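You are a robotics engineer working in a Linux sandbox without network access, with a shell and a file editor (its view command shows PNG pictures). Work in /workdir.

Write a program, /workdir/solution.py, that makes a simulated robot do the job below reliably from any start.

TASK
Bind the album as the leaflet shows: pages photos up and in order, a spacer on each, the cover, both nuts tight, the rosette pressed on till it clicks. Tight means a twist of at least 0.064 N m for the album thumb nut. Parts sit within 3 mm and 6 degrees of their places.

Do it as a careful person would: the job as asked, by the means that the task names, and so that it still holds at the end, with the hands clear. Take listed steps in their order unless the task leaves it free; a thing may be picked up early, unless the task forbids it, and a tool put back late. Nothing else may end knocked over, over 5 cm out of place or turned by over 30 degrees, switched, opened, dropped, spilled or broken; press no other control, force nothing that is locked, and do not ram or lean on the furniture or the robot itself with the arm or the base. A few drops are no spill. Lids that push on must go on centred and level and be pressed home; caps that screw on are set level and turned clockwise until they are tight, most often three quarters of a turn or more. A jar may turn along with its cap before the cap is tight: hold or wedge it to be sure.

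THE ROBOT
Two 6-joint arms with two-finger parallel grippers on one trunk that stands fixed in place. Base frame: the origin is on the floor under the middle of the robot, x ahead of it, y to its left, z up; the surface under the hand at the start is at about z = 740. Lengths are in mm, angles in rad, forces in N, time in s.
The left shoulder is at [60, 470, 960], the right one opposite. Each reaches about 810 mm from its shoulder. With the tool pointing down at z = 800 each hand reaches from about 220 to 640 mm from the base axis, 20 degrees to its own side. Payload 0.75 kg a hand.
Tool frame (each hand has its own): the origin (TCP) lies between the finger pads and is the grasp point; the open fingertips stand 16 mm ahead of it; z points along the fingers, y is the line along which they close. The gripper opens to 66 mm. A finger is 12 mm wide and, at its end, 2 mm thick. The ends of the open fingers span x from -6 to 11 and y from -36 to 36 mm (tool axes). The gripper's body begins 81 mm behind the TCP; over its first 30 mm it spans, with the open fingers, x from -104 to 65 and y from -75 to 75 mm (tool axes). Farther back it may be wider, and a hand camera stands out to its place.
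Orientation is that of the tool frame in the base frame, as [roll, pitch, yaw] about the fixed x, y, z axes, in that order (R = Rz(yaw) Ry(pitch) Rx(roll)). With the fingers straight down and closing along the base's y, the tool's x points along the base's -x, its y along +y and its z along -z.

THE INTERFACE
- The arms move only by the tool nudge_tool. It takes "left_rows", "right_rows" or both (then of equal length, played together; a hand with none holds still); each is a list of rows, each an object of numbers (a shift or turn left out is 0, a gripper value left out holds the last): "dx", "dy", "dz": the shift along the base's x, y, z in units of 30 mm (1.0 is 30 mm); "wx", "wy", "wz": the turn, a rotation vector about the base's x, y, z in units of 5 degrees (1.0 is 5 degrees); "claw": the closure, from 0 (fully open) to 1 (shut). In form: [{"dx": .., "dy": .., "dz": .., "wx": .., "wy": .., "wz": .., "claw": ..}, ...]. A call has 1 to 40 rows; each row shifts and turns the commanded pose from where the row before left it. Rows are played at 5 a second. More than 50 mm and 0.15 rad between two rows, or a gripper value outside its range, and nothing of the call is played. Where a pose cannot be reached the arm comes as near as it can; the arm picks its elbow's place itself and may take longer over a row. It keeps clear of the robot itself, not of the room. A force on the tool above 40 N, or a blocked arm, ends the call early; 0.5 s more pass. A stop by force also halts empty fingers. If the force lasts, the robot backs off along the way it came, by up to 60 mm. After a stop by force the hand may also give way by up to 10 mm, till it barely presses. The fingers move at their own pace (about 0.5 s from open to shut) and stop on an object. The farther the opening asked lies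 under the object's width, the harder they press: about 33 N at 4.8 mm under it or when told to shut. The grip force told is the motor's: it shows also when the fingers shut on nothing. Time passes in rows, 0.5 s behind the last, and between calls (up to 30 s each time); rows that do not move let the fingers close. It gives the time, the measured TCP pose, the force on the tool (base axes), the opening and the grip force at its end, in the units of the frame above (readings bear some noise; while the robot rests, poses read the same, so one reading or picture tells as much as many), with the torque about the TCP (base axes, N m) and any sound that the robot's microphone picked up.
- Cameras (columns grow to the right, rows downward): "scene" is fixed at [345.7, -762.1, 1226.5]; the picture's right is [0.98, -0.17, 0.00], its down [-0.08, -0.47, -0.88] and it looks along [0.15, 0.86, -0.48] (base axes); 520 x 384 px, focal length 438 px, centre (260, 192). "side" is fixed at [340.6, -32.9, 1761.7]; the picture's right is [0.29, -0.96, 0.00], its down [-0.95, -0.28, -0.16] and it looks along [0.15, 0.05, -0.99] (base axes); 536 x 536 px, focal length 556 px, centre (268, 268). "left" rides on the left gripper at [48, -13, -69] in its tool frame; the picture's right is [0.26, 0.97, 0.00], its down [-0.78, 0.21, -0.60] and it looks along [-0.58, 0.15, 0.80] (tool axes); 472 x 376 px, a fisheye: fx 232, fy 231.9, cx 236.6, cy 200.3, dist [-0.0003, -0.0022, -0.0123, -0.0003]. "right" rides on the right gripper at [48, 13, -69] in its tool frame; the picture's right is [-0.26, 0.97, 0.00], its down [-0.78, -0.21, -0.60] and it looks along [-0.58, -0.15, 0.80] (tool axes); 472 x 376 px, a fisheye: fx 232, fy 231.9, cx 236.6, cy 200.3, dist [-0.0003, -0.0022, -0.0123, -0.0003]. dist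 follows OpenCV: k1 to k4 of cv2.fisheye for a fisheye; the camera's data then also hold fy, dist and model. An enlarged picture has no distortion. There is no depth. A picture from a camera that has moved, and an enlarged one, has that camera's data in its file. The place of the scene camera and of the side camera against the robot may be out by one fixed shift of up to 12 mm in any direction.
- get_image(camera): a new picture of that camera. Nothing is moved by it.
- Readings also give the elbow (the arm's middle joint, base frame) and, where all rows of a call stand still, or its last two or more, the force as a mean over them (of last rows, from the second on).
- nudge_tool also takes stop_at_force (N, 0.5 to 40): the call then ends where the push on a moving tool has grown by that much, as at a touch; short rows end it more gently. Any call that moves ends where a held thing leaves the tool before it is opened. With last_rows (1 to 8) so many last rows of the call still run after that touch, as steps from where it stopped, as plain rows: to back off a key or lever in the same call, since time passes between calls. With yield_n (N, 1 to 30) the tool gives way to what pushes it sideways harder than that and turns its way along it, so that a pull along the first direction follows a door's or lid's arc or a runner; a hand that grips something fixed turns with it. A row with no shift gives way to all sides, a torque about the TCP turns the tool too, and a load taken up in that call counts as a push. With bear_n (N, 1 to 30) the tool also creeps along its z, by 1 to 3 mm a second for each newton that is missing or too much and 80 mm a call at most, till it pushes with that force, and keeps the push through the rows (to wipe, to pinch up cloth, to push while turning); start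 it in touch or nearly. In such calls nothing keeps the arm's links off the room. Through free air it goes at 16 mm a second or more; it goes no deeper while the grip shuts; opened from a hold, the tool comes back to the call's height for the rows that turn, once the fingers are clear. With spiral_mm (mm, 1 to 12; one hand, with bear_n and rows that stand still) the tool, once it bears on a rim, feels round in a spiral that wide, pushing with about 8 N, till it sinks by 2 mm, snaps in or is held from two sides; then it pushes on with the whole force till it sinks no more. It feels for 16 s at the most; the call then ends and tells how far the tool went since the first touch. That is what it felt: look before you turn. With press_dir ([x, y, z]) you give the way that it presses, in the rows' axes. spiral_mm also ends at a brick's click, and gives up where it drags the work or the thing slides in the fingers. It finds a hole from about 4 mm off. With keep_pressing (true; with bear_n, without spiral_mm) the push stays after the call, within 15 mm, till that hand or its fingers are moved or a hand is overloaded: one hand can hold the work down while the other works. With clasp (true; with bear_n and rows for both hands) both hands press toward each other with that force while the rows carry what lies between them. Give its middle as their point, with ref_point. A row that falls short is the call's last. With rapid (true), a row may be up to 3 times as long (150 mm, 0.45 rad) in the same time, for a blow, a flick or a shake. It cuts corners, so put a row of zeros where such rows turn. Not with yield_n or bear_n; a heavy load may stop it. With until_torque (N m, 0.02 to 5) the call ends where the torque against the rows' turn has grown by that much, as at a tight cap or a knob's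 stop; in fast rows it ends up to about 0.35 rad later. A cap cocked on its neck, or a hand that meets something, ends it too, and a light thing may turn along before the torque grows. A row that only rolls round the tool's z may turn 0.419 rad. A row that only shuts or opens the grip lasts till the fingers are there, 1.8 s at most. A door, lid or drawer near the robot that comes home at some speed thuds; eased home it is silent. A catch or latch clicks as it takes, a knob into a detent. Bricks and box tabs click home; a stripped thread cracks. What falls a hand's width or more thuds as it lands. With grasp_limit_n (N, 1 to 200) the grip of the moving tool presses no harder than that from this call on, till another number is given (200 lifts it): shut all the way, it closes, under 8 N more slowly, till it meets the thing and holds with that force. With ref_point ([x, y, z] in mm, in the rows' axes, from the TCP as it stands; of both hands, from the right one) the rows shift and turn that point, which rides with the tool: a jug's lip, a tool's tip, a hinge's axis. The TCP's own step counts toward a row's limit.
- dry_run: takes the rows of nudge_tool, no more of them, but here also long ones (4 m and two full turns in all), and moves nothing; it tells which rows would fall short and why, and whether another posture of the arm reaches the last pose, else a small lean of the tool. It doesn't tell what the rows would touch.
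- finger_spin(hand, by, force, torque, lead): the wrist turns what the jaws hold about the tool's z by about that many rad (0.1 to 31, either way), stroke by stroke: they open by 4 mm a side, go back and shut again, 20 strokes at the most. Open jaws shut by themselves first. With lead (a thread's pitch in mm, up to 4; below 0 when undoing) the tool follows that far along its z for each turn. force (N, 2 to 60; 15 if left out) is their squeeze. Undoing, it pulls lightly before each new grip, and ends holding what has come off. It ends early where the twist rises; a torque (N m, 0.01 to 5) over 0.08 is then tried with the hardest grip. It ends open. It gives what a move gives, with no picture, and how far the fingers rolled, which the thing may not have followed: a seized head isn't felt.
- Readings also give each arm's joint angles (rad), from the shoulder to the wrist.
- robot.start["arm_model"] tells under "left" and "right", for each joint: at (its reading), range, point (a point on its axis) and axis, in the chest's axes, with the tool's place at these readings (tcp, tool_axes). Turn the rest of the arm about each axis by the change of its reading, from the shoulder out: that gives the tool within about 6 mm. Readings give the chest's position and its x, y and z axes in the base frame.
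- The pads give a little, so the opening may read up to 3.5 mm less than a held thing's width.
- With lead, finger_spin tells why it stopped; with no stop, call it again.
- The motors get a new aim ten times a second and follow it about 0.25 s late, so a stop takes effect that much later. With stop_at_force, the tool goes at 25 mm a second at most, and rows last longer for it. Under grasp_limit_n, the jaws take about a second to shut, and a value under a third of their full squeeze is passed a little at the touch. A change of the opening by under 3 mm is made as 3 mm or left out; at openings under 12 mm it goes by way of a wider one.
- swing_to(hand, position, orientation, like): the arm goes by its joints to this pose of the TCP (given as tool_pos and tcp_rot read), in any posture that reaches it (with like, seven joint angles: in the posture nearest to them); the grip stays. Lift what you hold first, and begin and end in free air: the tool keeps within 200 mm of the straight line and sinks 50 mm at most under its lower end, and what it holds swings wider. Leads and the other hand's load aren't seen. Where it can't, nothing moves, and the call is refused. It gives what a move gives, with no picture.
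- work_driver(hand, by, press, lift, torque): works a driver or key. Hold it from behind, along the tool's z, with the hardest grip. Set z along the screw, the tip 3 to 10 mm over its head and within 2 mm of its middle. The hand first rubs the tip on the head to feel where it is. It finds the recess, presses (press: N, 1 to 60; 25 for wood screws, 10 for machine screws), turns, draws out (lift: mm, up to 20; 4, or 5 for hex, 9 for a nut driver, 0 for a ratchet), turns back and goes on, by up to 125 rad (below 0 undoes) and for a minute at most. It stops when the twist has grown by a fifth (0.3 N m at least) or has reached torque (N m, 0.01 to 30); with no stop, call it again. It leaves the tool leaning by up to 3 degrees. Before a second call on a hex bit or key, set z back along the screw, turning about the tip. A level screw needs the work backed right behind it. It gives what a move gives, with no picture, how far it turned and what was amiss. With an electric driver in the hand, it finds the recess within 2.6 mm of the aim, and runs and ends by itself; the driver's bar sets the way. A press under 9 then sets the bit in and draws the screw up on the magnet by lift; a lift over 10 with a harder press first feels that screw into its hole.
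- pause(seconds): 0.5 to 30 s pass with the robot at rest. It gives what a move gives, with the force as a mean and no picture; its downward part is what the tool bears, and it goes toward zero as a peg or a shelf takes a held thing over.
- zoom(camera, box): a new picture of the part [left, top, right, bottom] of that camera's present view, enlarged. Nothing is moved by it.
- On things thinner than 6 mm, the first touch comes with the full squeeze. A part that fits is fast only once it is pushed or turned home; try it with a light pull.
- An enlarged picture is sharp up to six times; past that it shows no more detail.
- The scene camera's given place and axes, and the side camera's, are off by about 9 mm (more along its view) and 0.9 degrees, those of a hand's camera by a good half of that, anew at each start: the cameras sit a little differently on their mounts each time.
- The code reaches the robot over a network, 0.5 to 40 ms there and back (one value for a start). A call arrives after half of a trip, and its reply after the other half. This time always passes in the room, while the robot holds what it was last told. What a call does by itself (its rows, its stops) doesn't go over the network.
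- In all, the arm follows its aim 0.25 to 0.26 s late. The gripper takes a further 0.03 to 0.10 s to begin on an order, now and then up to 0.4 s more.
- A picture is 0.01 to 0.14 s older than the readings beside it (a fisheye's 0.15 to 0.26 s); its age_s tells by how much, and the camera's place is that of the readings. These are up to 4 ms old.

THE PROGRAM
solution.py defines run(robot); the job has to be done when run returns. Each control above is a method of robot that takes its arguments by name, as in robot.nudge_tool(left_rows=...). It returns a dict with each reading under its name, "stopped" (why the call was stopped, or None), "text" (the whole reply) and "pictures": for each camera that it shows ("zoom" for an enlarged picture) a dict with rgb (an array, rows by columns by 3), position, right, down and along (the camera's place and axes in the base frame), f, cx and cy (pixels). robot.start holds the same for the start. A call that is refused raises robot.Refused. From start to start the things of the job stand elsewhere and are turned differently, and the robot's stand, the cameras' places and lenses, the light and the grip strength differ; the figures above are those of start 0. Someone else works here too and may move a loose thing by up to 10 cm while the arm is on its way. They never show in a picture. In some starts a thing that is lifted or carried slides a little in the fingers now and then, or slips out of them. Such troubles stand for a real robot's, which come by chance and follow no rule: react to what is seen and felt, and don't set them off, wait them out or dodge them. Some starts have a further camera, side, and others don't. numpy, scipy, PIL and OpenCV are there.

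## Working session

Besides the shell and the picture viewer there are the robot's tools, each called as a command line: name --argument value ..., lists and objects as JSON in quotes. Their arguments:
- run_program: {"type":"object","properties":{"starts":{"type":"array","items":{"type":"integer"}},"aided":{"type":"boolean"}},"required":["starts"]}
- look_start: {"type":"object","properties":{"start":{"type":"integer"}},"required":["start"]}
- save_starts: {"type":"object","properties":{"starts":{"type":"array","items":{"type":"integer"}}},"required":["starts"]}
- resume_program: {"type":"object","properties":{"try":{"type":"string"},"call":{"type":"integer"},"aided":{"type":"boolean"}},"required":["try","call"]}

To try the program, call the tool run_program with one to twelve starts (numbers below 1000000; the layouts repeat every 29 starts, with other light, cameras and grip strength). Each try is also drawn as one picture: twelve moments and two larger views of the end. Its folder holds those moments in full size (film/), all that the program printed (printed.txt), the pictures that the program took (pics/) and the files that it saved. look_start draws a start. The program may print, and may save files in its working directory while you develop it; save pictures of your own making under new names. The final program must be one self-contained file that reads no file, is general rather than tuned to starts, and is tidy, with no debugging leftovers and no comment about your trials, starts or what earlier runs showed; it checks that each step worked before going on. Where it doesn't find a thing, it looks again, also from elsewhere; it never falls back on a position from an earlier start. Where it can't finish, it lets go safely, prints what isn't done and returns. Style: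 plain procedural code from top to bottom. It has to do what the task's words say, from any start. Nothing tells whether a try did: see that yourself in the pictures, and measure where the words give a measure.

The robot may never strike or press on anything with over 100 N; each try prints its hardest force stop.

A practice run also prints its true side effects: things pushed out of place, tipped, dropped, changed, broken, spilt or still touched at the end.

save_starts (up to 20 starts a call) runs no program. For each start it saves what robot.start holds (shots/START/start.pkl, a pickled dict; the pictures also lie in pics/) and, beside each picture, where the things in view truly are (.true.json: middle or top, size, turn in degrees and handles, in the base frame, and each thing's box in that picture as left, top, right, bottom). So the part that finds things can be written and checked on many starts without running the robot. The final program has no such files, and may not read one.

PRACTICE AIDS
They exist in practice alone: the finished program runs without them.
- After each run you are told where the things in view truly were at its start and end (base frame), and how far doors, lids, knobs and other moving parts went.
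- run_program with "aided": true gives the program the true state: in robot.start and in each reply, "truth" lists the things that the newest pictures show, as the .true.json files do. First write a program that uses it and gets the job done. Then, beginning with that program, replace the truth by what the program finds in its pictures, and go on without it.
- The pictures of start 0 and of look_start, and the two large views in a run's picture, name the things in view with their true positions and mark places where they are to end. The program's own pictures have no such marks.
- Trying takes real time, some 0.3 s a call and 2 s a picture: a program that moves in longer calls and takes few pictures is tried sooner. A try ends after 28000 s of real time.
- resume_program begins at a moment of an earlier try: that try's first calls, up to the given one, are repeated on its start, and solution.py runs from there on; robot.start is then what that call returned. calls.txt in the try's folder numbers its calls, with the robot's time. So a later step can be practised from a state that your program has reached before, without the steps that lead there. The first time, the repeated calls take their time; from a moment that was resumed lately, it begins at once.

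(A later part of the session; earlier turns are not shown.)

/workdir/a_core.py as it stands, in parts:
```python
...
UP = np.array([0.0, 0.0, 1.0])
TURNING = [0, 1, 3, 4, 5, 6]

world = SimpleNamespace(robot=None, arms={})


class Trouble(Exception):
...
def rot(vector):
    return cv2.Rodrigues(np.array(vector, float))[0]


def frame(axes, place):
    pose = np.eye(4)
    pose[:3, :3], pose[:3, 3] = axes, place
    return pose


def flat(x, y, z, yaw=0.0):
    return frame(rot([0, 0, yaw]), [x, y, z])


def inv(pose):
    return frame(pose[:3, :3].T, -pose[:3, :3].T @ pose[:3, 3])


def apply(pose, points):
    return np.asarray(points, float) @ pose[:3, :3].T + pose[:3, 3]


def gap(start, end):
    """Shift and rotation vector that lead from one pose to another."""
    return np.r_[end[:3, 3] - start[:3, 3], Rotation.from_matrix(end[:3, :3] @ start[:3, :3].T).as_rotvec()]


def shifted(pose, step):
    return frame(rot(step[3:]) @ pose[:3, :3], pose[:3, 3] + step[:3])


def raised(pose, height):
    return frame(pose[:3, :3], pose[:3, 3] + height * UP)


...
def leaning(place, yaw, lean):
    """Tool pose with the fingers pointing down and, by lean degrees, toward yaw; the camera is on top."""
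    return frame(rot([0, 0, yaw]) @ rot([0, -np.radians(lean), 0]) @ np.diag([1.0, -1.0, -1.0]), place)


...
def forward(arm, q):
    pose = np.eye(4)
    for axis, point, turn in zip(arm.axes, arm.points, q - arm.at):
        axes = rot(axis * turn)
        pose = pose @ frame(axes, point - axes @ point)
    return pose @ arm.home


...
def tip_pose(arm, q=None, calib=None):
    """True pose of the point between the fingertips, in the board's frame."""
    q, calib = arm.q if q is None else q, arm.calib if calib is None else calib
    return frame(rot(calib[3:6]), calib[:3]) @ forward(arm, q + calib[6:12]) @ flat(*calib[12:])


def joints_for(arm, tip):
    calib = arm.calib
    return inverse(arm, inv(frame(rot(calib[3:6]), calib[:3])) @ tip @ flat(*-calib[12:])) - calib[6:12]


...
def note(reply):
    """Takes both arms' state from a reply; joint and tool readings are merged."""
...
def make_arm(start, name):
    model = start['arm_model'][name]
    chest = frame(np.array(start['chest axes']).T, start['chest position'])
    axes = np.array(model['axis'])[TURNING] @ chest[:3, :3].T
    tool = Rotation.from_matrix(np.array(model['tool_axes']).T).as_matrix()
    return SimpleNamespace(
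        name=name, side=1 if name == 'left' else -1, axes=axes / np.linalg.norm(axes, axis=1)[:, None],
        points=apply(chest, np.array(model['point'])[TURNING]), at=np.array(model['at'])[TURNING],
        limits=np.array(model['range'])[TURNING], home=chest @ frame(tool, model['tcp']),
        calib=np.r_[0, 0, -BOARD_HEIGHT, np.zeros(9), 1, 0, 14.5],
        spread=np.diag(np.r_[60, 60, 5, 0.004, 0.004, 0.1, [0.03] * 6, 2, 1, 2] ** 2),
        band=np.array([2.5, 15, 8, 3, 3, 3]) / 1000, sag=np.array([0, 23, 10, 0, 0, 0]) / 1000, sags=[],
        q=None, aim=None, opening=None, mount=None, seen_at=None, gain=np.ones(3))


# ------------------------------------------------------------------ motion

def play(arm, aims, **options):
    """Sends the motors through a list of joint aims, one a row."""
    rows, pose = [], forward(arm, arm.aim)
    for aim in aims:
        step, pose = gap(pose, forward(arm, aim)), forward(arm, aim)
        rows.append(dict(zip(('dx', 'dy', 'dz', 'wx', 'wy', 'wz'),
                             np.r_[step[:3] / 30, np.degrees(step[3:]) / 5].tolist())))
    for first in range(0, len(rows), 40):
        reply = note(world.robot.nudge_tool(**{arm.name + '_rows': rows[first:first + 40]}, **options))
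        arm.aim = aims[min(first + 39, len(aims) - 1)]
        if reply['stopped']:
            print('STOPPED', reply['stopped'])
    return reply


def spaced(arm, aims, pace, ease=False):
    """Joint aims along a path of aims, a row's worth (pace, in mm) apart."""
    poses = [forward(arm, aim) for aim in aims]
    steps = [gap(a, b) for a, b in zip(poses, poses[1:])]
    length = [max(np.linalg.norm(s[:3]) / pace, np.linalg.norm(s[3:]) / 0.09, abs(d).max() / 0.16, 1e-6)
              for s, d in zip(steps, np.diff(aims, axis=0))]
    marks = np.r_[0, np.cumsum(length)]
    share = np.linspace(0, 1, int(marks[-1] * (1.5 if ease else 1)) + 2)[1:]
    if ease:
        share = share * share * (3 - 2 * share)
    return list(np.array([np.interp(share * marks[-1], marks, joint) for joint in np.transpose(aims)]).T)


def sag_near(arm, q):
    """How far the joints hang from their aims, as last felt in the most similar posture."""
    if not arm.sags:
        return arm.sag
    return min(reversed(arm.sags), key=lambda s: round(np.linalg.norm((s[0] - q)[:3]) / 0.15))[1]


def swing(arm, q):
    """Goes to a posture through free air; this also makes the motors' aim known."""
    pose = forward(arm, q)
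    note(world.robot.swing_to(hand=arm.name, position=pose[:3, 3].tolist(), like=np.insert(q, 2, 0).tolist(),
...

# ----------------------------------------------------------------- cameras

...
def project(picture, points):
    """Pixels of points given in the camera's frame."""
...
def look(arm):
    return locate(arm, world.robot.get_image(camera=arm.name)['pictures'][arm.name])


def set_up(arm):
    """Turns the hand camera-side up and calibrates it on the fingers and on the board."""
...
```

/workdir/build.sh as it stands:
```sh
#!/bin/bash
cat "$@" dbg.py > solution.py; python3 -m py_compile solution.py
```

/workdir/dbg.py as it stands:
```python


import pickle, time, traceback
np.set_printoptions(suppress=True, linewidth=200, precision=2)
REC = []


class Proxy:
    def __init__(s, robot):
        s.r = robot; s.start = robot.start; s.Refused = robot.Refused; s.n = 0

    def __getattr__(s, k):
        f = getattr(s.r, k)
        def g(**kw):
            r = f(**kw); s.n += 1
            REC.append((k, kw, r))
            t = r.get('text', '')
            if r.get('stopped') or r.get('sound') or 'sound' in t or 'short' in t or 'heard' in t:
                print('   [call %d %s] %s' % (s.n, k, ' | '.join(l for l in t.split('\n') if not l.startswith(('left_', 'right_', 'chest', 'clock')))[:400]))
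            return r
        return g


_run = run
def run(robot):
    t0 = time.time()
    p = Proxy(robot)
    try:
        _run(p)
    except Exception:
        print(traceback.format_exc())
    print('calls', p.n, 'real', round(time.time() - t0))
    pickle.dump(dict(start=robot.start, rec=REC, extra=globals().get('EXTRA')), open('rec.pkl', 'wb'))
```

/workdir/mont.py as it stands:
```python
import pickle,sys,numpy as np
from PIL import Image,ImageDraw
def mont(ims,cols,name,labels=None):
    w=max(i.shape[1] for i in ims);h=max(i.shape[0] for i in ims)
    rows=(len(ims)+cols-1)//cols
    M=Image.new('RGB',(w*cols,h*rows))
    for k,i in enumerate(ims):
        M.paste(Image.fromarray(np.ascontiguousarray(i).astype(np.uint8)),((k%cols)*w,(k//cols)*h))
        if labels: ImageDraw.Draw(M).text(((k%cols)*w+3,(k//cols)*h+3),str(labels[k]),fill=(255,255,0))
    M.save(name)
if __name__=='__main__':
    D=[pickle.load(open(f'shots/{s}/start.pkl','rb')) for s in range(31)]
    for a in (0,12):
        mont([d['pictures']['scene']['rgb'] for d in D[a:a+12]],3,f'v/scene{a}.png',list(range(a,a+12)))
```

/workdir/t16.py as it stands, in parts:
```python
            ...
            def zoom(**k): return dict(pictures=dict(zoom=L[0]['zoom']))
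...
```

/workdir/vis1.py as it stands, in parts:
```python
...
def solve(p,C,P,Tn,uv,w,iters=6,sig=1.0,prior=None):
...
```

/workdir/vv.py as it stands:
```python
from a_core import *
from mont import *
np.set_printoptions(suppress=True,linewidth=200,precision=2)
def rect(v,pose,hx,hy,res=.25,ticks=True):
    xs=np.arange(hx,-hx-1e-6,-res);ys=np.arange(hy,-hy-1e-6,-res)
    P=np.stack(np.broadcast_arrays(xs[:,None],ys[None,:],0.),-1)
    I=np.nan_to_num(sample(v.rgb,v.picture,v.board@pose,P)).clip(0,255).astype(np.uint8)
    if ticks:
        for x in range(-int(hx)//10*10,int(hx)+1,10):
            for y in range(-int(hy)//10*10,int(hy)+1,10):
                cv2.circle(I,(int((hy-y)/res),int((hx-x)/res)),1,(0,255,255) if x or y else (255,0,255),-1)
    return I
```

View /workdir/start0/pics/000_scene.png

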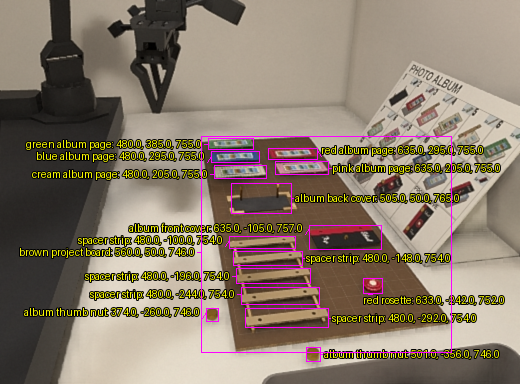

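View /workdir/start0/pics/000_side.png

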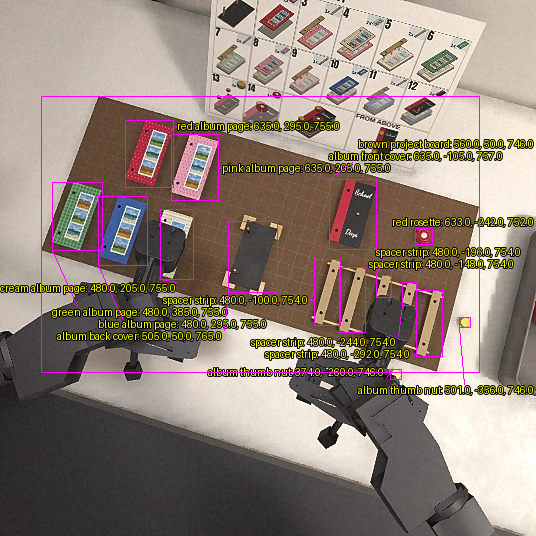

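```bash
cd /workdir && ls v runs runs/014_start1 shots/1 shots/1/pics; python3 - <<'E'
import pickle,json
for t in json.load(open('shots/1/pics/000_scene.true.json')) if isinstance(json.load(open('shots/1/pics/000_scene.true.json')),list) else json.load(open('shots/1/pics/000_scene.true.json')).items(): print(t)
d=pickle.load(open('shots/1/start.pkl','rb'));print(d['arm_model']['left'])
E
```

```text
runs:
003_start0
004_start0
005_start0
006_start0
007_start0
008_start1
008_start13
008_start2
008_start5
009_start2
010_start2
011_start2
012_start2
013_start1
014_start1

runs/014_start1:
calls.txt
film
film.png
pics
printed.txt
rec.pkl
solution.py

shots/1:
pics
start.pkl

shots/1/pics:
000_left.json
000_left.png
000_left.true.json
000_right.json
000_right.png
000_right.true.json
000_scene.json
000_scene.png
000_scene.true.json
000_side.json
000_side.png
000_side.true.json

v:
a.png
b.png
scene0.png
scene12.png
('time_s', 0.0)
('things', [{'name': 'red album page', 'centre': [635.0, 295.0, 755.0], 'size': [56.0, 120.0, 5.0], 'yaw': -90.0, 'tilt': 0, 'foot_top_z': [753.0, 758.0], 'box': [213, 181, 265, 194]}, {'name': 'spacer strip', 'centre': [480.0, -100.0, 754.0], 'size': [16.0, 120.0, 3.0], 'yaw': -90.0, 'tilt': 0, 'foot_top_z': [753.0, 756.0], 'box': [230, 249, 297, 270]}, {'name': 'cream album page', 'centre': [480.0, 205.0, 755.0], 'size': [56.0, 120.0, 5.0], 'yaw': -90.0, 'tilt': 0, 'foot_top_z': [753.0, 758.0], 'box': [165, 200, 225, 217]}, {'name': 'spacer strip', 'centre': [480.0, -148.0, 754.0], 'size': [16.0, 120.0, 3.0], 'yaw': -90.0, 'tilt': 0, 'foot_top_z': [753.0, 756.0], 'box': [244, 259, 313, 282]}, {'name': 'green album page', 'centre': [480.0, 385.0, 755.0], 'size': [56.0, 120.0, 5.0], 'yaw': -90.0, 'tilt': 0, 'foot_top_z': [753.0, 758.0], 'box': [142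, 181, 195, 195]}, {'name': 'spacer strip', 'centre': [480.0, -196.0, 754.0], 'size': [16.0, 120.0, 3.0], 'yaw': -90.0, 'tilt': 0, 'foot_top_z': [753.0, 756.0], 'box': [259, 271, 331, 296]}, {'name': 'pink album page', 'centre': [635.0, 205.0, 755.0], 'size': [56.0, 120.0, 5.0], 'yaw': -90.0, 'tilt': 0, 'foot_top_z': [753.0, 758.0], 'box': [229, 189, 284, 204]}, {'name': 'spacer strip', 'centre': [480.0, -244.0, 754.0], 'size': [16.0, 120.0, 3.0], 'yaw': -90.0, 'tilt': 0, 'foot_top_z': [753.0, 756.0], 'box': [276, 283, 351, 311]}, {'name': 'blue album page', 'centre': [480.0, 295.0, 755.0], 'size': [56.0, 120.0, 5.0], 'yaw': -90.0, 'tilt': 0, 'foot_top_z': [753.0, 758.0], 'box': [153, 190, 209, 205]}, {'name': 'spacer strip', 'centre': [480.0, -292.0, 754.0], 'size': [16.0, 120.0, 3.0], 'yaw': -90.0, 'tilt': 0, 'foot_top_z': [753.0, 756.0], 'box': [295, 297, 373, 329]}, {'name': 'album front cover', 'centre': [635.0, -105.0, 757.0], 'size': [58.0, 122.0, 8.0], 'yaw': -90.0, 'tilt': 0, 'foot_top_z': [753.0, 761.0], 'box': [303, 229, 375, 255]}, {'name': 'album thumb nut', 'centre': [445.0, -41.0, 752.0], 'size': [18.0, 18.0, 12.0], 'yaw': -41.0, 'tilt': 0, 'foot_top_z': [746.0, 757.0], 'box': [225, 247, 235, 257]}, {'name': 'album thumb nut', 'centre': [428.0, -348.0, 746.0], 'size': [18.0, 18.0, 12.0], 'yaw': -21.0, 'tilt': 0, 'foot_top_z': [740.0, 751.0], 'box': [322, 344, 338, 360]}, {'name': 'red rosette', 'centre': [690.0, -222.0, 752.0], 'size': [30.0, 30.0, 12.0], 'yaw': -56.0, 'tilt': 0, 'foot_top_z': [746.0, 758.0], 'box': [400, 254, 419, 266]}, {'name': 'album back cover', 'centre': [505.0, 50.0, 765.0], 'size': [58.0, 122.0, 38.0], 'yaw': -90.0, 'tilt': 0, 'foot_top_z': [746.0, 784.0], 'box': [204, 207, 269, 241]}, {'name': 'brown project board', 'centre': [560.0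, 50.0, 746.0], 'size': [760.0, 320.0, 13.0], 'yaw': -90.0, 'tilt': 0, 'foot_top_z': [740.0, 753.0], 'box': [132, 174, 476, 355]}])
{'at': [0.9142, 0.33057, 0.00017, 1.35403, 0.00052, 1.47271, 0.91054], 'range': [[-3.05433, 3.05433], [-1.81514, 1.22173], [0.0, 0.0], [0.03491, 3.10669], [-3.05433, 3.05433], [-1.8326, 2.19911], [-3.05433, 3.05433]], 'point': [[60.0, 470.0, -48.0], [60.0, 470.0, 0.0], [60.0, 470.0, 0.0], [153.8, 348.3, 264.4], [275.1, 190.9, 241.7], [335.7, 112.2, 230.4], [334.7, 113.5, 125.7]], 'axis': [[0.0, 0.0, -1.0], [0.7921, 0.6104, 0.0], [0.0, 0.0, 0.0], [0.7921, 0.6104, 0.0], [-0.6065, 0.787, 0.1135], [0.7921, 0.6105, -0.0005], [0.01, -0.0121, 0.9999]], 'slides': [False, False, False, False, False, False, False], 'tcp': [333.8, 114.6, 30.7], 'tool_axes': [[-1.0, 0.0027, 0.0093], [0.0028, 0.9999, 0.0121], [-0.0092, 0.0121, -0.9999]]}
```

```bash
cd /workdir && python3 - <<'E'
from vv import *
D=pickle.load(open('runs/009_start2/rec.pkl','rb'))
for i,e in enumerate(D['extra']): print(i,e[0],e[1],e[2].tip[:3,3],inv(e[2].board)[:3,3],e[3] if len(e)>3 else '')
ims=[rect(e[2],flat(-20,0,8),230,480,1.0,False) for e in D['extra'] if 'survey' in e[0]][:2]
mont(ims,1,'v/a.png')
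E
```

```text
0 survey left [-174.7   185.32  180.5 ] [-180.07  191.72  282.18] 
1 green left [-88.77 334.02  47.93] [-94.87 344.38 149.24] [-80. 335.   9.]
2 red left [ 74.98 247.65  46.01] [ 66.39 256.59 147.27] [ 75. 245.   9.]
3 pink left [ 74.88 155.87  49.58] [ 67.54 166.41 150.79] [ 75. 155.   9.]
4 blue left [-79.53 246.15  50.17] [-87.54 256.28 151.37] [-80. 245.   9.]
5 cream left [-79.46 155.82  49.74] [-87.36 165.98 150.94] [-80. 155.   9.]
6 back left [-55.67   0.06  48.12] [-62.59  10.27 149.39] [-55.   0.  19.]
7 survey right [-138.24 -107.57  168.44] [-142.7  -122.23  268.57] 
8 spacer right [ -74.27 -196.25   51.07] [ -82.39 -211.74  150.85] [ -80. -198.    8.]
9 front right [  74.47 -153.04   47.8 ] [  67.06 -168.5   147.64] [  75. -155.   11.]
10 rosette right [ 126.95 -302.44   50.66] [ 118.49 -317.51  150.47] [ 127. -302.    6.]
11 nut right [-92.57 -63.14  50.77] [-92.53 -80.22 150.63] [-92. -64.   6.]
12 nut right [  42.49 -359.61   49.59] [  33.32 -373.94  149.45] [  44. -360.    6.]
```

View /workdir/v/a.png

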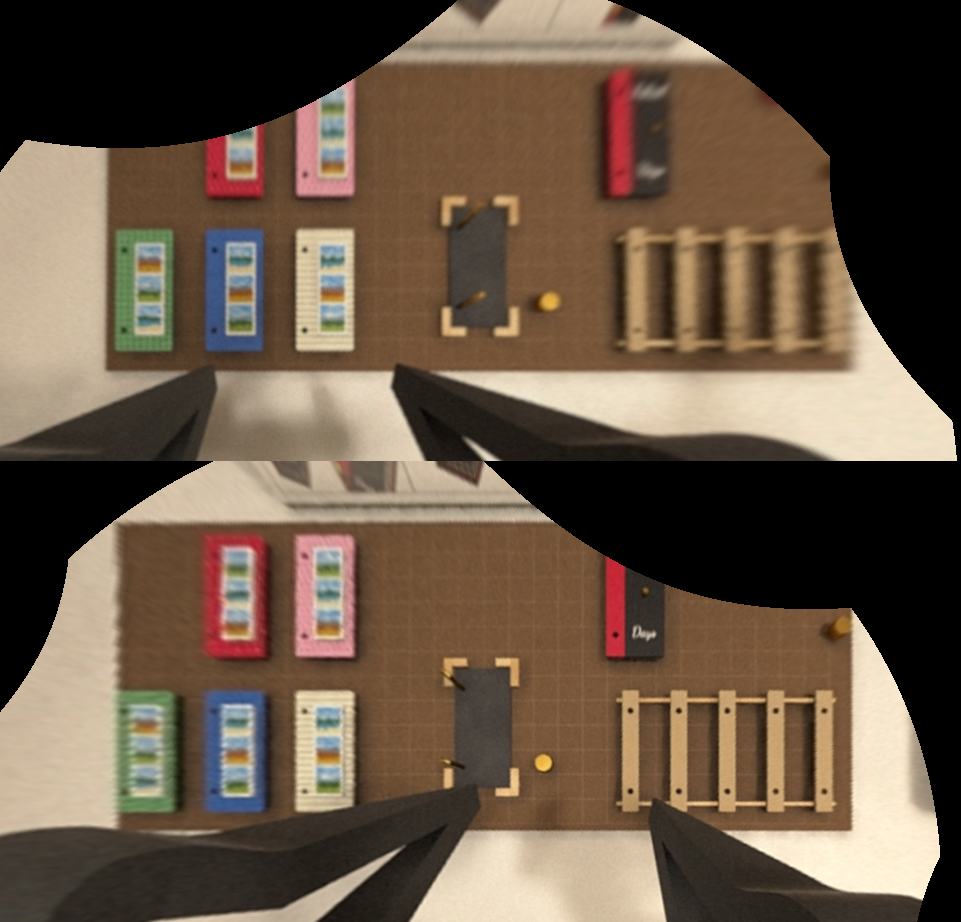

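```bash
cd /workdir && python3 - <<'E'
from vv import *
D=pickle.load(open('runs/014_start1/rec.pkl','rb'))
print([(i,e[0]) for i,e in enumerate(D['extra'])])
X=D['extra']
def first(t,k=0): return [e for e in X if e[0]==t][k][2]
ims=[first('hover').rgb,first('gripped').rgb,first('over').rgb,first('above').rgb,first('over',1).rgb,first('after',1).rgb]
mont([i.clip(0,255) for i in ims],3,'v/a.png')
E
```

```text
[(0, 'hover'), (1, 'gripped'), (2, 'over'), (3, 'post'), (4, 'post'), (5, 'above'), (6, 'in'), (7, 'side'), (8, 'above'), (9, 'in'), (10, 'side'), (11, 'side'), (12, 'after'), (13, 'side'), (14, 'hover'), (15, 'gripped'), (16, 'over'), (17, 'post'), (18, 'post'), (19, 'above'), (20, 'in'), (21, 'side'), (22, 'above'), (23, 'in'), (24, 'side'), (25, 'above'), (26, 'in'), (27, 'side'), (28, 'above'), (29, 'in'), (30, 'side'), (31, 'above'), (32, 'in'), (33, 'side'), (34, 'side'), (35, 'after'), (36, 'side')]
```

View /workdir/v/a.png

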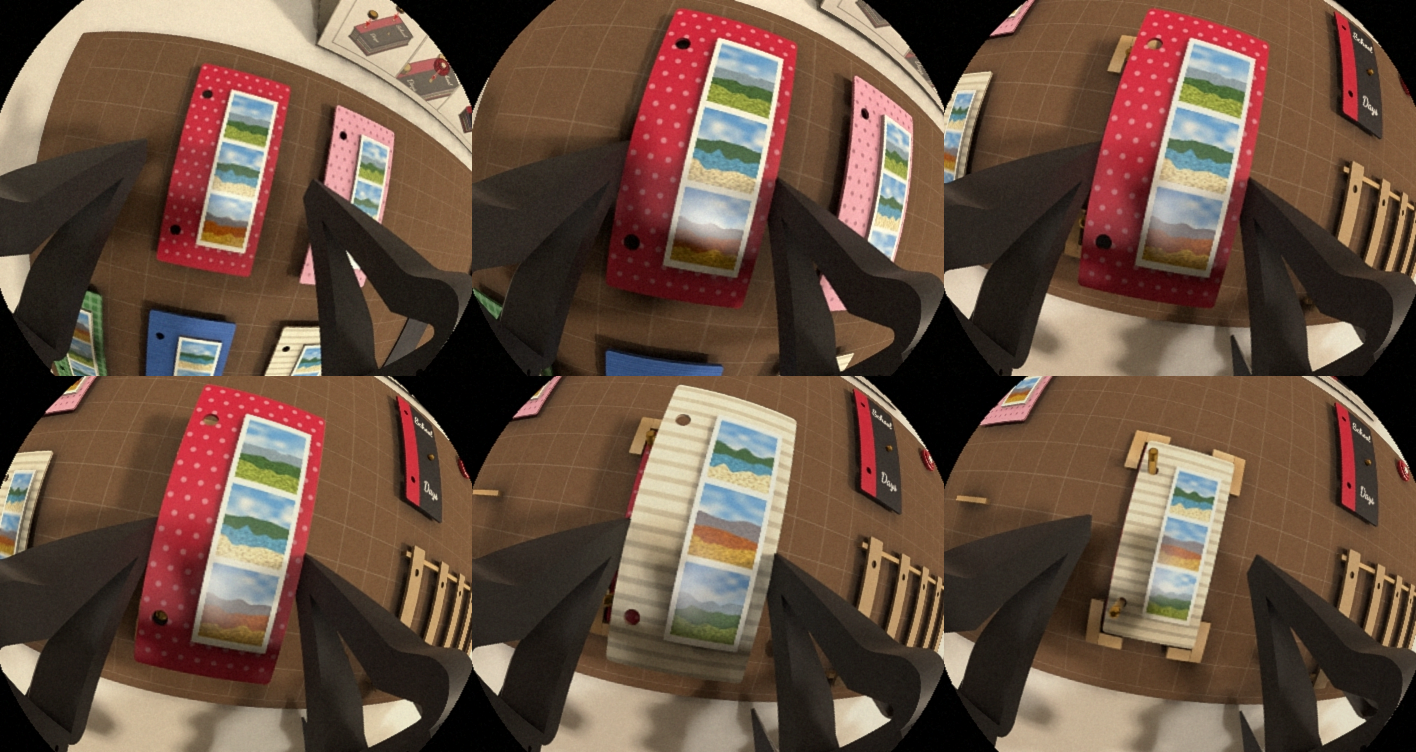

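```bash
cd /workdir && python3 - <<'E'
import json,glob,numpy as np
for s in range(29):
    T={}
    for f in glob.glob(f'shots/{s}/pics/*.true.json'):
        for t in json.load(open(f))['things']: T[(t['name'],tuple(t['centre']))]=t
    B=[k[1] for k in T if 'back' in k[0]][0]
    out=[]
    for (n,c),t in T.items():
        if 'nut' in n or 'ros' in n:
            out.append('%s(%d,%d,%d t%d) R%d'%(n.split()[-1][:3],*c,t['tilt'],np.hypot(c[0]-60,c[1]+470)))
    print(s,B[:2],*sorted(out),[ (k[0],k[1]) for k in T if not any(w in k[0] for w in('album','spacer','ros','board'))])
E
```

```text
0 (505.0, 50.0) nut(374,-260,746 t0) R377 nut(501,-356,746 t0) R455 ros(633,-242,752 t0) R616 []
1 (505.0, 50.0) nut(428,-348,746 t0) R387 nut(445,-41,752 t0) R576 ros(690,-222,752 t0) R677 []
2 (505.0, 0.0) nut(468,-64,752 t0) R575 nut(604,-360,752 t0) R555 ros(687,-302,752 t0) R649 []
3 (505.0, 0.0) nut(332,-427,746 t0) R275 nut(598,-347,752 t0) R551 ros(698,-246,752 t0) R676 []
4 (505.0, 50.0) nut(505,-347,746 t0) R461 nut(568,-326,752 t0) R528 ros(677,-301,752 t0) R639 []
5 (555.0, 0.0) nut(388,-344,746 t0) R351 nut(499,-111,752 t0) R567 ros(659,-328,752 t0) R615 []
6 (505.0, 50.0) nut(554,-358,746 t0) R506 nut(571,-181,752 t0) R587 ros(729,-190,750 t16) R725 []
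7 (505.0, 50.0) nut(389,59,746 t0) R622 nut(543,-349,746 t0) R497 ros(677,-235,752 t0) R660 []
8 (505.0, 100.0) nut(368,44,746 t0) R599 nut(586,-332,746 t0) R543 ros(711,-163,752 t0) R719 []
9 (505.0, 50.0) nut(434,-36,752 t0) R572 nut(581,-293,752 t0) R550 ros(679,-253,752 t0) R655 []
10 (505.0, 50.0) nut(578,-197,752 t0) R585 nut(602,-350,746 t0) R555 ros(680,-238,752 t0) R661 []
11 (505.0, 100.0) nut(438,-297,746 t0) R415 nut(502,-15,752 t0) R634 ros(716,-170,752 t0) R721 []
12 (505.0, 100.0) nut(409,34,752 t0) R613 nut(477,29,752 t0) R650 ros(621,-141,752 t0) R650 []
13 (505.0, -50.0) nut(410,-440,746 t0) R351 nut(449,-111,752 t0) R529 ros(670,-361,752 t0) R619 []
14 (505.0, 50.0) nut(388,-279,746 t0) R379 nut(561,-374,746 t0) R510 ros(659,-319,752 t0) R617 []
15 (505.0, 50.0) nut(438,-367,746 t0) R391 nut(580,-308,752 t0) R544 ros(633,-273,752 t0) R605 []
16 (555.0, 0.0) nut(463,-76,752 t0) R563 nut(503,-85,752 t0) R586 ros(669,-337,752 t0) R623 []
17 (505.0, 50.0) nut(341,13,746 t0) R558 nut(412,-53,752 t0) R545 ros(668,-275,752 t0) R638 []
18 (505.0, 50.0) nut(407,36,752 t0) R613 nut(466,-360,746 t0) R420 ros(646,-250,752 t0) R625 []
19 (505.0, 0.0) nut(549,-431,746 t0) R490 nut(568,-378,752 t0) R516 ros(678,-235,752 t0) R661 []
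20 (505.0, 0.0) nut(402,-56,752 t0) R536 nut(443,-396,746 t0) R390 ros(630,-335,752 t0) R585 []
21 (505.0, 50.0) nut(439,-373,746 t0) R391 nut(505,-381,746 t0) R453 ros(651,-302,752 t0) R614 []
22 (505.0, 50.0) nut(362,-353,746 t0) R323 nut(415,17,752 t0) R602 ros(688,-206,752 t0) R681 []
23 (505.0, 0.0) nut(548,-391,746 t0) R494 nut(574,-347,752 t0) R528 ros(639,-384,751 t22) R585 []
24 (505.0, 50.0) nut(519,-376,746 t0) R468 nut(568,-376,746 t0) R516 ros(625,-189,752 t0) R631 []
25 (505.0, 50.0) nut(385,-207,746 t0) R418 nut(475,-57,752 t0) R585 ros(686,-279,752 t0) R654 []
26 (505.0, 50.0) nut(386,-118,746 t0) R479 nut(510,-378,746 t0) R459 ros(668,-290,752 t0) R634 []
27 (505.0, 50.0) nut(392,-288,748 t29) R378 nut(435,-371,746 t0) R387 ros(633,-298,752 t0) R598 []
28 (505.0, 100.0) nut(480,-335,746 t0) R441 nut(588,-299,746 t0) R555 ros(627,-229,752 t0) R616 []
```

```bash
cd /workdir && for r in 010_start2 011_start2 012_start2; do echo == $r; sed -n '/^def run(robot)/,/^import pickle/p' runs/$r/solution.py | head -40; grep -v locate runs/$r/printed.txt | tail -32 | cut -c1-170; done
```

```text
== 010_start2
def run(robot):
    world.robot=robot
    for n in('left','right'): world.arms[n]=make_arm(robot.start,n)
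    note(robot.start)
    arm=world.arms['left'];rng=np.random.default_rng(0)
    G=leaning([505,0,80],0,33);q0=joints_for(arm,G);swing(arm,q0)
    d=np.array([12,55,25,-18,-18,18])/1000
    for name,prof,jit in(('same ease',[.5,.25,.1,.03,0],0),('ease',[.5,.25,.1,.03,0],1),('3mm',[.5,.3,.14,.07,0],1),('5mm',[.5,.36,.24,.12,0],1),('fast',[.6,.3,0],1)):
        E=[]
        for k in range(10):
            end=q0+rng.uniform(-1,1,6)*0.003*jit
            play(arm,[end-d*.5,end-d,end-d]+[end-d*s for s in prof]+[end])
            E.append(np.r_[(arm.q-end)*1000,gap(forward(arm,end),forward(arm,arm.q))*[1,1,1,1000,1000,1000]])
        E=np.array(E);EXTRA.append((name,E));print(name,'mean',E.mean(0).round(1),'\n   std',E.std(0).round(2))


import pickle, time, traceback
def run(robot):
    t0 = time.time()
    p = Proxy(robot)
    try:
        _run(p)
    except Exception:
        print(traceback.format_exc())
    print('calls', p.n, 'real', round(time.time() - t0))
    pickle.dump(dict(start=robot.start, rec=REC, extra=globals().get('EXTRA')), open('rec.pkl', 'wb'))
same ease mean [-1.9  5.6  8.4  4.3 -0.9  1.6 -1.2  2.6 -6.8  7.5 11.1  3.9] 
   std [0.96 2.   7.1  1.73 4.44 3.15 0.92 0.64 2.02 3.17 1.75 1.88]
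ease mean [-1.7  1.9 11.   3.7 -0.1  1.5 -1.4  2.9 -5.4  7.7 10.2  3.8] 
   std [0.95 2.29 3.03 2.54 2.07 2.63 0.41 0.57 1.23 3.13 2.6  1.38]
3mm mean [-0.4  3.9  7.   1.8  3.3  2.9 -1.5  2.5 -5.2  8.9  8.9  4.9] 
   std [1.03 2.93 4.79 2.76 2.99 3.13 0.44 0.71 1.63 2.93 3.55 0.85]
5mm mean [-0.9  8.4  0.8  4.3 10.8 -2.3 -1.6  3.1 -6.4 14.8 12.8  5.4] 
   std [1.13 3.02 5.45 2.81 3.58 2.75 0.52 0.67 1.31 2.79 3.15 0.76]
fast mean [-0.7  7.6 -3.3  4.5 12.4 -3.9 -1.2  2.4 -4.6 12.9 10.8  4.7] 
   std [0.98 3.75 6.31 2.73 4.21 3.82 0.7  0.41 1.61 2.75 2.85 1.55]
calls 51 real 58
== 011_start2
def run(robot):
    world.robot=robot
    for n in('left','right'): world.arms[n]=make_arm(robot.start,n)
    note(robot.start)
    arm=world.arms['left'];rng=np.random.default_rng(0)
    G=leaning([505,0,80],0,33);q0=joints_for(arm,G);swing(arm,q0)
    d=np.array([8,35,25,-12,-12,12])/1000
    def centre():
        play(arm,[q0+d*s*(-1)**k for k,s in enumerate(np.linspace(1,0,12)) for _ in(0,1)]+[q0]*3)
    def show(t,r):
        note(r);print(t,((arm.q-q0)*1000).round(1),r['left_force'],r['left_torque'],r['left_tool_pos'],r['left_tcp_rot'])
    centre()
    for k in range(4): show('pause',robot.pause(seconds=1))
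    for k in range(8): show('zero',robot.nudge_tool(left_rows=[{}]*5))
    for k in range(6): show('there and back',robot.nudge_tool(left_rows=[{'dz':.05},{'dz':-.05}]+[{}]*5))
    for k in range(14): show('wy',robot.nudge_tool(left_rows=[{'wy':np.degrees(.001)/5}]+[{}]*5))
    for k in range(14): show('-wy',robot.nudge_tool(left_rows=[{'wy':-np.degrees(.001)/5}]+[{}]*5))
    for k in range(12): show('dz',robot.nudge_tool(left_rows=[{'dz':.2/30}]+[{}]*5))


import pickle, time, traceback
def run(robot):
    t0 = time.time()
    p = Proxy(robot)
    try:
        _run(p)
    except Exception:
        print(traceback.format_exc())
    print('calls', p.n, 'real', round(time.time() - t0))
    pickle.dump(dict(start=robot.start, rec=REC, extra=globals().get('EXTRA')), open('rec.pkl', 'wb'))
Traceback (most recent call last):
  File "solution.py", line 544, in run
    _run(p)
    ~~~~^^^
  File "solution.py", line 509, in run
    centre()
    ~~~~~~^^
  File "solution.py", line 506, in centre
    play(arm,[q0+d*s*(-1)**k for k,s in enumerate(np.linspace(1,0,12)) for _ in(0,1)]+[q0]*3)
    ~~~~^^^^^^^^^^^^^^^^^^^^^^^^^^^^^^^^^^^^^^^^^^^^^^^^^^^^^^^^^^^^^^^^^^^^^^^^^^^^^^^^^^^^^
  File "solution.py", line 158, in play
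    reply = note(world.robot.nudge_tool(**{arm.name + '_rows': rows[first:first + 40]}, **options))
                 ~~~~~~~~~~~~~~~~~~~~~~^^^^^^^^^^^^^^^^^^^^^^^^^^^^^^^^^^^^^^^^^^^^^^^^^^^^^^^^^^^
  File "solution.py", line 530, in g
    r = f(**kw); s.n += 1
Refused: row 3 steps farther than a row can; nothing moved

calls 1 real 2
== 012_start2
def run(robot):
    world.robot=robot
    for n in('left','right'): world.arms[n]=make_arm(robot.start,n)
    note(robot.start)
    arm=world.arms['left'];rng=np.random.default_rng(0)
    G=leaning([505,0,80],0,33);q0=joints_for(arm,G);swing(arm,q0)
    d=np.array([8,25,-20,-12,-12,12])/1000
    def centre():
        play(arm,[q0+d*s*(-1)**k for k,s in enumerate(np.linspace(1,0,12)) for _ in(0,1)]+[q0]*3)
    def show(t,r):
        note(r);print(t,((arm.q-q0)*1000).round(1),r['left_force'],r['left_torque'],r['left_tool_pos'],r['left_tcp_rot'])
    centre()
    for k in range(4): show('pause',robot.pause(seconds=1))
    for k in range(8): show('zero',robot.nudge_tool(left_rows=[{}]*5))
    for k in range(6): show('there and back',robot.nudge_tool(left_rows=[{'dz':.05},{'dz':-.05}]+[{}]*5))
    for k in range(14): show('wy',robot.nudge_tool(left_rows=[{'wy':np.degrees(.001)/5}]+[{}]*5))
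    for k in range(14): show('-wy',robot.nudge_tool(left_rows=[{'wy':-np.degrees(.001)/5}]+[{}]*5))
    for k in range(12): show('dz',robot.nudge_tool(left_rows=[{'dz':.2/30}]+[{}]*5))


import pickle, time, traceback
def run(robot):
    t0 = time.time()
    p = Proxy(robot)
    try:
        _run(p)
    except Exception:
        print(traceback.format_exc())
    print('calls', p.n, 'real', round(time.time() - t0))
    pickle.dump(dict(start=robot.start, rec=REC, extra=globals().get('EXTRA')), open('rec.pkl', 'wb'))
wy [-0.4 21.5  2.8 10.   6.2 -3.8] [-2.8, 3.2, -0.3] [-0.09, -0.09, -0.06] [493.0, 3.6, 822.0] [-3.117, -0.551, -0.011]
wy [-0.7 22.   1.3 10.2  7.  -3.3] [-1.1, 3.5, -0.2] [-0.06, -0.07, -0.01] [493.1, 3.6, 822.1] [-3.117, -0.551, -0.009]
wy [-0.6 21.9  1.2 10.2  7.  -3.3] [-1.6, 2.2, -1.0] [-0.02, -0.02, -0.04] [493.1, 3.5, 822.2] [-3.117, -0.551, -0.009]
wy [-0.4 21.7  0.7 13.8 10.  -4.7] [-4.7, 6.5, -0.3] [-0.13, -0.12, -0.11] [492.5, 3.6, 822.0] [-3.117, -0.548, -0.009]
wy [-0.4 22.2 -0.7 13.8 10.5 -5. ] [-3.5, 5.4, 0.1] [-0.09, -0.07, -0.1] [492.6, 3.5, 822.2] [-3.117, -0.548, -0.009]
-wy [-0.5 22.  -0.8 14.  11.  -4.3] [-3.3, 5.0, -0.2] [-0.09, -0.08, -0.11] [492.6, 3.5, 822.4] [-3.117, -0.548, -0.007]
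-wy [-0.7 21.8 -3.9 15.3 13.8 -9.7] [-4.9, 6.6, 0.4] [-0.05, -0.08, -0.08] [492.6, 3.5, 823.3] [-3.116, -0.548, -0.01]
-wy [-0.6 22.3 -5.8 15.5 15.6 -9.6] [-4.7, 6.7, 0.2] [-0.05, -0.09, -0.03] [492.7, 3.4, 823.5] [-3.116, -0.548, -0.009]
-wy [-0.7 22.3 -5.7 15.4 15.6 -9.6] [4.0, -5.5, -0.7] [0.11, 0.06, 0.05] [492.7, 3.5, 823.4] [-3.116, -0.548, -0.009]
-wy [-0.9 21.8 -3.9 15.3 13.8 -9.7] [2.5, -5.7, -0.2] [0.09, 0.04, 0.08] [492.7, 3.6, 823.3] [-3.116, -0.548, -0.01]
-wy [-0.8 22.  -3.7 15.3 13.7 -9.7] [2.4, -4.5, 0.7] [0.1, 0.06, 0.04] [492.6, 3.7, 823.1] [-3.116, -0.548, -0.01]
-wy [-0.9 22.  -3.6 15.3 13.7 -9.7] [2.2, -3.7, 0.6] [0.1, 0.05, 0.04] [492.6, 3.8, 823.0] [-3.116, -0.548, -0.01]
-wy [-0.9 22.  -3.8 15.3 13.7 -9.7] [-4.7, 6.7, 0.6] [-0.07, -0.06, -0.02] [492.7, 3.7, 823.1] [-3.116, -0.548, -0.01]
-wy [-0.9 21.9  3.1 11.6  5.9 -3.3] [6.4, -7.4, 0.3] [0.1, 0.12, 0.1] [492.9, 3.7, 821.5] [-3.117, -0.55, -0.009]
-wy [-1.  21.8  3.1 11.6  5.9 -3.4] [-0.5, -0.2, -0.3] [-0.05, 0.01, -0.01] [492.9, 3.8, 821.5] [-3.117, -0.55, -0.009]
-wy [-0.8 21.5  2.7 11.4  8.3 -3.4] [-5.6, 7.7, 0.1] [-0.1, -0.08, -0.04] [492.8, 4.1, 821.7] [-3.116, -0.55, -0.009]
-wy [-0.9 22.1  1.4 11.5  8.7 -3.6] [3.0, -4.6, 0.0] [0.06, 0.13, 0.1] [492.9, 4.1, 821.8] [-3.116, -0.55, -0.009]
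-wy [-0.8 21.5  2.7 11.4  8.3 -3.4] [2.9, -3.7, -0.7] [0.05, 0.09, 0.05] [492.8, 4.1, 821.7] [-3.116, -0.55, -0.009]
-wy [-1.  21.5  3.2 11.4  7.1 -3.4] [3.1, -3.9, 0.6] [0.1, 0.1, 0.06] [492.8, 4.1, 821.7] [-3.116, -0.55, -0.009]
dz [-1.1 21.6  3.3 11.4  7.1 -3.4] [1.3, -3.4, -0.4] [0.08, 0.06, 0.09] [492.8, 4.2, 821.6] [-3.116, -0.55, -0.009]
dz [-1.1 21.6  3.3 11.4  7.1 -3.4] [1.4, -2.9, -0.7] [0.05, 0.04, 0.08] [492.8, 4.2, 821.6] [-3.116, -0.55, -0.009]
dz [-1.3 21.4  0.7 11.6  5.6 -6.1] [0.8, -1.8, 0.9] [0.1, 0.07, 0.08] [493.5, 3.4, 822.6] [-3.119, -0.552, -0.01]
dz [-1.3 21.4  0.7 11.6  5.6 -6.1] [0.3, -1.0, 0.3] [0.13, 0.09, 0.07] [493.5, 3.4, 822.6] [-3.119, -0.552, -0.01]
dz [-1.3 21.5  0.7 11.6  5.5 -6. ] [1.9, -3.1, -0.7] [0.13, 0.09, 0.09] [493.5, 3.4, 822.5] [-3.119, -0.552, -0.01]
dz [-1.3 21.5  0.7 11.6  5.5 -6. ] [1.2, -3.2, -0.5] [0.07, 0.04, 0.1] [493.5, 3.4, 822.5] [-3.119, -0.552, -0.01]
dz [-1.5 21.6  1.2 11.6  4.3 -6. ] [1.9, -2.7, 0.3] [0.08, 0.08, 0.08] [493.5, 3.4, 822.4] [-3.119, -0.552, -0.01]
dz [-1.3 21.1  2.5 10.5  3.8 -5.4] [0.9, -1.8, -0.3] [0.1, 0.05, 0.08] [493.5, 3.4, 822.4] [-3.119, -0.552, -0.01]
dz [-1.2 20.6  3.  10.3  3.5 -6.2] [1.0, -2.1, -0.1] [0.02, 0.03, 0.02] [493.5, 3.5, 822.5] [-3.119, -0.552, -0.012]
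dz [-1.2 20.6  3.1 10.4  3.6 -6.2] [2.3, -2.4, 0.5] [0.04, 0.02, 0.06] [493.4, 3.5, 822.5] [-3.119, -0.552, -0.012]
dz [-1.2 20.6  3.1 10.4  3.6 -6.2] [0.8, -2.1, -0.4] [0.06, -0.02, 0.03] [493.4, 3.5, 822.5] [-3.119, -0.552, -0.012]
dz [-1.2 20.5  3.  10.4  3.6 -6.2] [1.0, -2.0, 0.3] [-0.01, 0.02, 0.02] [493.4, 3.5, 822.6] [-3.119, -0.552, -0.012]
calls 60 real 51
```

```bash
cd /workdir && cp a_core.py a_core_v1.py && python3 - <<'E'
s=open('a_core.py').read()
a=s.index('# ------------------------------------------------------------------ motion')
b=s.index('# ----------------------------------------------------------------- cameras')
new='''# ------------------------------------------------------------------ motion

def play(arm, aims, claws=None, **options):
    """Sends the motors through a list of joint aims, one a row. A stop leaves their aim unknown."""
    rows, ends, pose = [], [], forward(arm, arm.aim)
    for aim, claw in zip(aims, claws or [None] * len(aims)):
        aim = np.clip(aim, arm.limits[:, 0] + 0.01, arm.limits[:, 1] - 0.01)
        step, pose = gap(pose, forward(arm, aim)), forward(arm, aim)
        count = int(max(np.linalg.norm(step[:3]) / 48, np.linalg.norm(step[3:]) / 0.145)) + 1
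        row = dict(zip(('dx', 'dy', 'dz', 'wx', 'wy', 'wz'), np.r_[step[:3] / 30, np.degrees(step[3:]) / 5] / count))
        rows += [{key: float(value) for key, value in row.items()} | ({} if claw is None else {'claw': claw})] * count
    for first in range(0, len(rows), 40):
        reply = note(world.robot.nudge_tool(**{arm.name + '_rows': rows[first:first + 40]}, **options))
        arm.aim, arm.sure = aim, arm.sure and not reply['stopped']
        if reply['stopped']:
            arm.aim = arm.q - hang(arm, arm.q)[0]
            break
    return reply


def hang(arm, q):
    """How far each joint sags from its aim, and its dead band, as felt in postures like this one."""
    postures, ways, lags = np.array(arm.felt).transpose(1, 0, 2)
    weight = abs(ways) * (0.03 + np.exp(-((postures - q)[:, :3] ** 2).sum(1, keepdims=True) / 0.1))
    ahead, back = ((weight * lags * side).sum(0) / (weight * side).sum(0) for side in (ways > 0, ways < 0))
    return (ahead + back) / 2, np.maximum(back - ahead, 0) / 2


def spaced(arm, path, pace):
    """Postures along a path of postures, about pace mm apart, with a gentle start and end."""
    poses = [forward(arm, q) for q in path]
    steps = [gap(a, b) for a, b in zip(poses, poses[1:])]
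    length = [max(np.linalg.norm(s[:3]) / pace, np.linalg.norm(s[3:]) / 0.09, abs(d).max() / 0.16, 1e-6)
              for s, d in zip(steps, np.diff(path, axis=0))]
    marks = np.r_[0, np.cumsum(length)]
    share = np.linspace(0, 1, int(marks[-1] * 1.5) + 3)[1:]
    share = share * share * (3 - 2 * share)
    return list(np.array([np.interp(share * marks[-1], marks, joint) for joint in np.transpose(path)]).T)


def aims_for(arm, postures):
    """Motor aims that make up for sag and friction along postures, and the way each joint last went."""
    aims, way, last = [], np.zeros(6), arm.q
    for q in postures:
        moved = abs(q - last) > 0.0015
        way, last = np.where(moved, np.sign(q - last), way), np.where(moved, q, last)
        sag, band = hang(arm, q)
        aims.append(q - sag + way * band)
    return aims, way


def follow(arm, postures, free=True, **options):
    """Goes through postures and ends with the joints at ease. In free air it learns how they hang."""
    aims, way = aims_for(arm, postures)
    start, end = arm.q, postures[-1]
    reply = play(arm, aims + [aims[-1]] * 2 + [end - hang(arm, end)[0]], **options)
    if free and arm.sure:
        moved = np.ptp([start] + postures, axis=0) > 0.006
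        arm.felt.append((arm.q, way * moved * (aims[-1] < arm.limits[:, 1] - 0.01), arm.q - aims[-1]))
    return reply


def swing(arm, q):
    """Goes to a posture through free air; this also makes the motors' aim known."""
    pose = forward(arm, q)
    reply = note(world.robot.swing_to(
        hand=arm.name, position=pose[:3, 3].tolist(), like=np.insert(q, 2, 0).tolist(),
        orientation=Rotation.from_matrix(pose[:3, :3]).as_euler('xyz').tolist()))
    arm.aim, arm.sure = q, not reply['stopped']


def line(arm, start, goal):
    """Postures along a short straight move. The elbow's friction costs most, so the others stand in for it."""
    here, path, others = tip_pose(arm, start), [start], np.delete(np.eye(6), 2, 0)
    weight = np.repeat([10, 200], 3)
    for share in np.linspace(0, 1, 5)[1:]:
        q, target = path[-1], shifted(here, gap(here, goal) * share)
        for _ in range(2):
            pose = tip_pose(arm, q)
            slope = np.array([gap(pose, tip_pose(arm, q + 1e-3 * e)) * weight / 1e-3 for e in others])
            q = q + np.linalg.solve(slope @ slope.T + 400 * np.eye(5), slope @ (gap(pose, target) * weight)) @ others
        path.append(q)
    if np.linalg.norm(gap(tip_pose(arm, q), goal)[3:]) > 0.025:
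        return [start] + [joints_for(arm, shifted(here, gap(here, goal) * share)) for share in (0.25, 0.5, 0.75, 1)]
    return path


def glide(arm, goal, pace=5, **options):
    """A short straight move of the fingertips."""
    return follow(arm, spaced(arm, line(arm, arm.q, goal), pace), **options)


def crossing(arm, start, end):
    """Postures that lead by the joints from one to another, with the tool never under the line between."""
    heights = np.linspace(tip_pose(arm, start)[2, 3], tip_pose(arm, end)[2, 3], 12)
    path = np.linspace(start, end, 12)
    for q, height in zip(path, heights):
        for _ in range(2):
            z = tip_pose(arm, q)[2, 3]
            q[1] += 0.01 * (height - z) / (tip_pose(arm, q + [0, 0.01, 0, 0, 0, 0])[2, 3] - z)
    return list(path)


def travel(arm, goal, height=SAFE):
    """Rises to a safe height, crosses over and comes down on a pose."""
    here, end = tip_pose(arm), joints_for(arm, goal)
    lift = line(arm, arm.q, raised(here, max(height - here[2, 3], 0)))
    drop = line(arm, end, raised(goal, max(height - goal[2, 3], 8)))[::-1]
    if not arm.sure:
        follow(arm, spaced(arm, line(arm, arm.q, raised(here, max(height + 30 - here[2, 3], 0))), 12))
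        swing(arm, arm.q)
        lift = [arm.q]
    rise = spaced(arm, lift, 12) if height - here[2, 3] > 3 else []
    return follow(arm, rise + spaced(arm, crossing(arm, lift[-1], drop[0]), 30) + spaced(arm, drop, 12))


def grip(arm, opening, limit=200):
    claw = float(np.clip(1 - opening / 66, 0, 1))
    return note(world.robot.nudge_tool(**{arm.name + '_rows': [{'claw': claw}, {}]}, grasp_limit_n=limit))


def feel_friction(arm):
    """Feels each joint's dead band by coming to one posture from both sides."""
    middle = arm.q
    for way in (1, -1, 1, -1):
        far = middle - way * np.array([12, 45, -30, 15, 15, 15]) / 1000
        follow(arm, spaced(arm, [arm.q, far], 25) + spaced(arm, [far, middle], 10))


'''
s=s[:a]+new+s[b:]
s=s.replace('''        band=np.array([2.5, 15, 8, 3, 3, 3]) / 1000, sag=np.array([0, 23, 10, 0, 0, 0]) / 1000, sags=[],
        q=None, aim=None,''','''        felt=[(np.full(6, 9), np.full(6, way), SAG - way * BAND) for way in (1, -1)],
        q=None, aim=None, sure=False,''')
s=s.replace("TURNING = [0, 1, 3, 4, 5, 6]\n","TURNING = [0, 1, 3, 4, 5, 6]\nSAG = np.array([0, 23, 10, 0, 0, 0]) / 1000\nBAND = np.array([2.5, 15, 8, 3, 3, 3]) / 1000\nSAFE = 72.0\n")
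s=s.replace("    rows, ends, pose = [], [], forward(arm, arm.aim)","    rows, pose = [], forward(arm, arm.aim)")
open('a_core.py','w').write(s)
E
cat > exp0.py <<'E'

EXTRA=[]
K=np.array([1,1,1,1000,1000,1000])
def begin(robot):
    world.robot=robot
    for n in('left','right'): world.arms[n]=make_arm(robot.start,n)
    note(robot.start)
    world.tr=robot.start['truth']
    world.B=[t for t in world.tr if 'board' in t['name']][0]['centre']
    for arm in world.arms.values():
        set_up(arm);travel(arm,leaning([-270,arm.side*270-world.B[1],110],0,20),110)
def pos(name): return [np.array(t['centre'])-[world.B[0],world.B[1],746] for t in world.tr if name in t['name']]
def zoom_at(arm,p,half,tag):
    v=inv(tip_pose(arm)@arm.mount)
    pic=world.robot.start['pictures'][arm.name]
    u=project(pic,apply(v,p));u=np.clip(u,half,[472-half,376-half]);b=[u[0]-half,u[1]-half,u[0]+half,u[1]+half]
    r=world.robot.zoom(camera=arm.name,box=[int(x) for x in b])
    EXTRA.append((tag,arm.name,SimpleNamespace(picture=r['pictures']['zoom'],board=v,rgb=r['pictures']['zoom']['rgb'].astype(np.float32),tip=tip_pose(arm)),p))
    return r
def truth(r,name): return [(t['centre'],t['yaw'],t['tilt'],t['foot_top_z']) for t in r['truth'] if name in t['name']]
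E
cat > exp.py <<'E'
def radial(arm,p):
    s=apply(frame(rot(arm.calib[3:6]),arm.calib[:3]),arm.points[1]);d=np.array(p[:2])-s[:2]
    return np.arctan2(d[1],d[0]),np.linalg.norm(d)
def run(robot):
    begin(robot);L,R=world.arms['left'],world.arms['right']
    E=[]
    def go(arm,G,tag,p=None,h=SAFE):
        travel(arm,G,h);e=gap(tip_pose(arm),G)*K;EXTRA.append((tag,arm.name,look(arm),p));E.append(e);print('T',tag,e.round(1),arm.q)
    def down(arm,d):
        G=raised(tip_pose(arm),-d);glide(arm,G);print('G',d,(gap(tip_pose(arm),G)*K).round(1))
    go(L,leaning([-30,200,150],0,33),'survey',h=150)
    for n in('red album','green','back'):
        p=pos(n)[0];go(L,leaning([p[0]-5,p[1],55],-.4*(n=='back'),33),n,p)
        if n!='back':down(L,12);down(L,15)
    travel(L,leaning([-270,270-world.B[1],110],0,20),110)
    go(R,leaning([-30,-260,150],0,33),'survey',h=150)
    go(R,leaning([-170,-110,150],0,33),'survey',h=150)
    for n,p in [('front',pos('front')[0]),('spacer',pos('spacer')[0])]:
        go(R,leaning([p[0]-5,p[1],50],0,33),n,p);down(R,12);down(R,15)
    for n in('nut','rosette'):
        for p in pos(n):
            yaw,r=radial(R,p)
            go(R,leaning([p[0],p[1],50],yaw,42 if r>700 else 33 if r>520 else 15),n,p);down(R,20)
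            EXTRA.append((n+' low','right',look(R),p));zoom_at(R,p,40,n+' zoom')
    for a in(L,R):print(a.name,np.array(hang(a,a.q))*1000)
E
./build.sh a_core.py exp0.py exp.py
```

```text
(no output)
```

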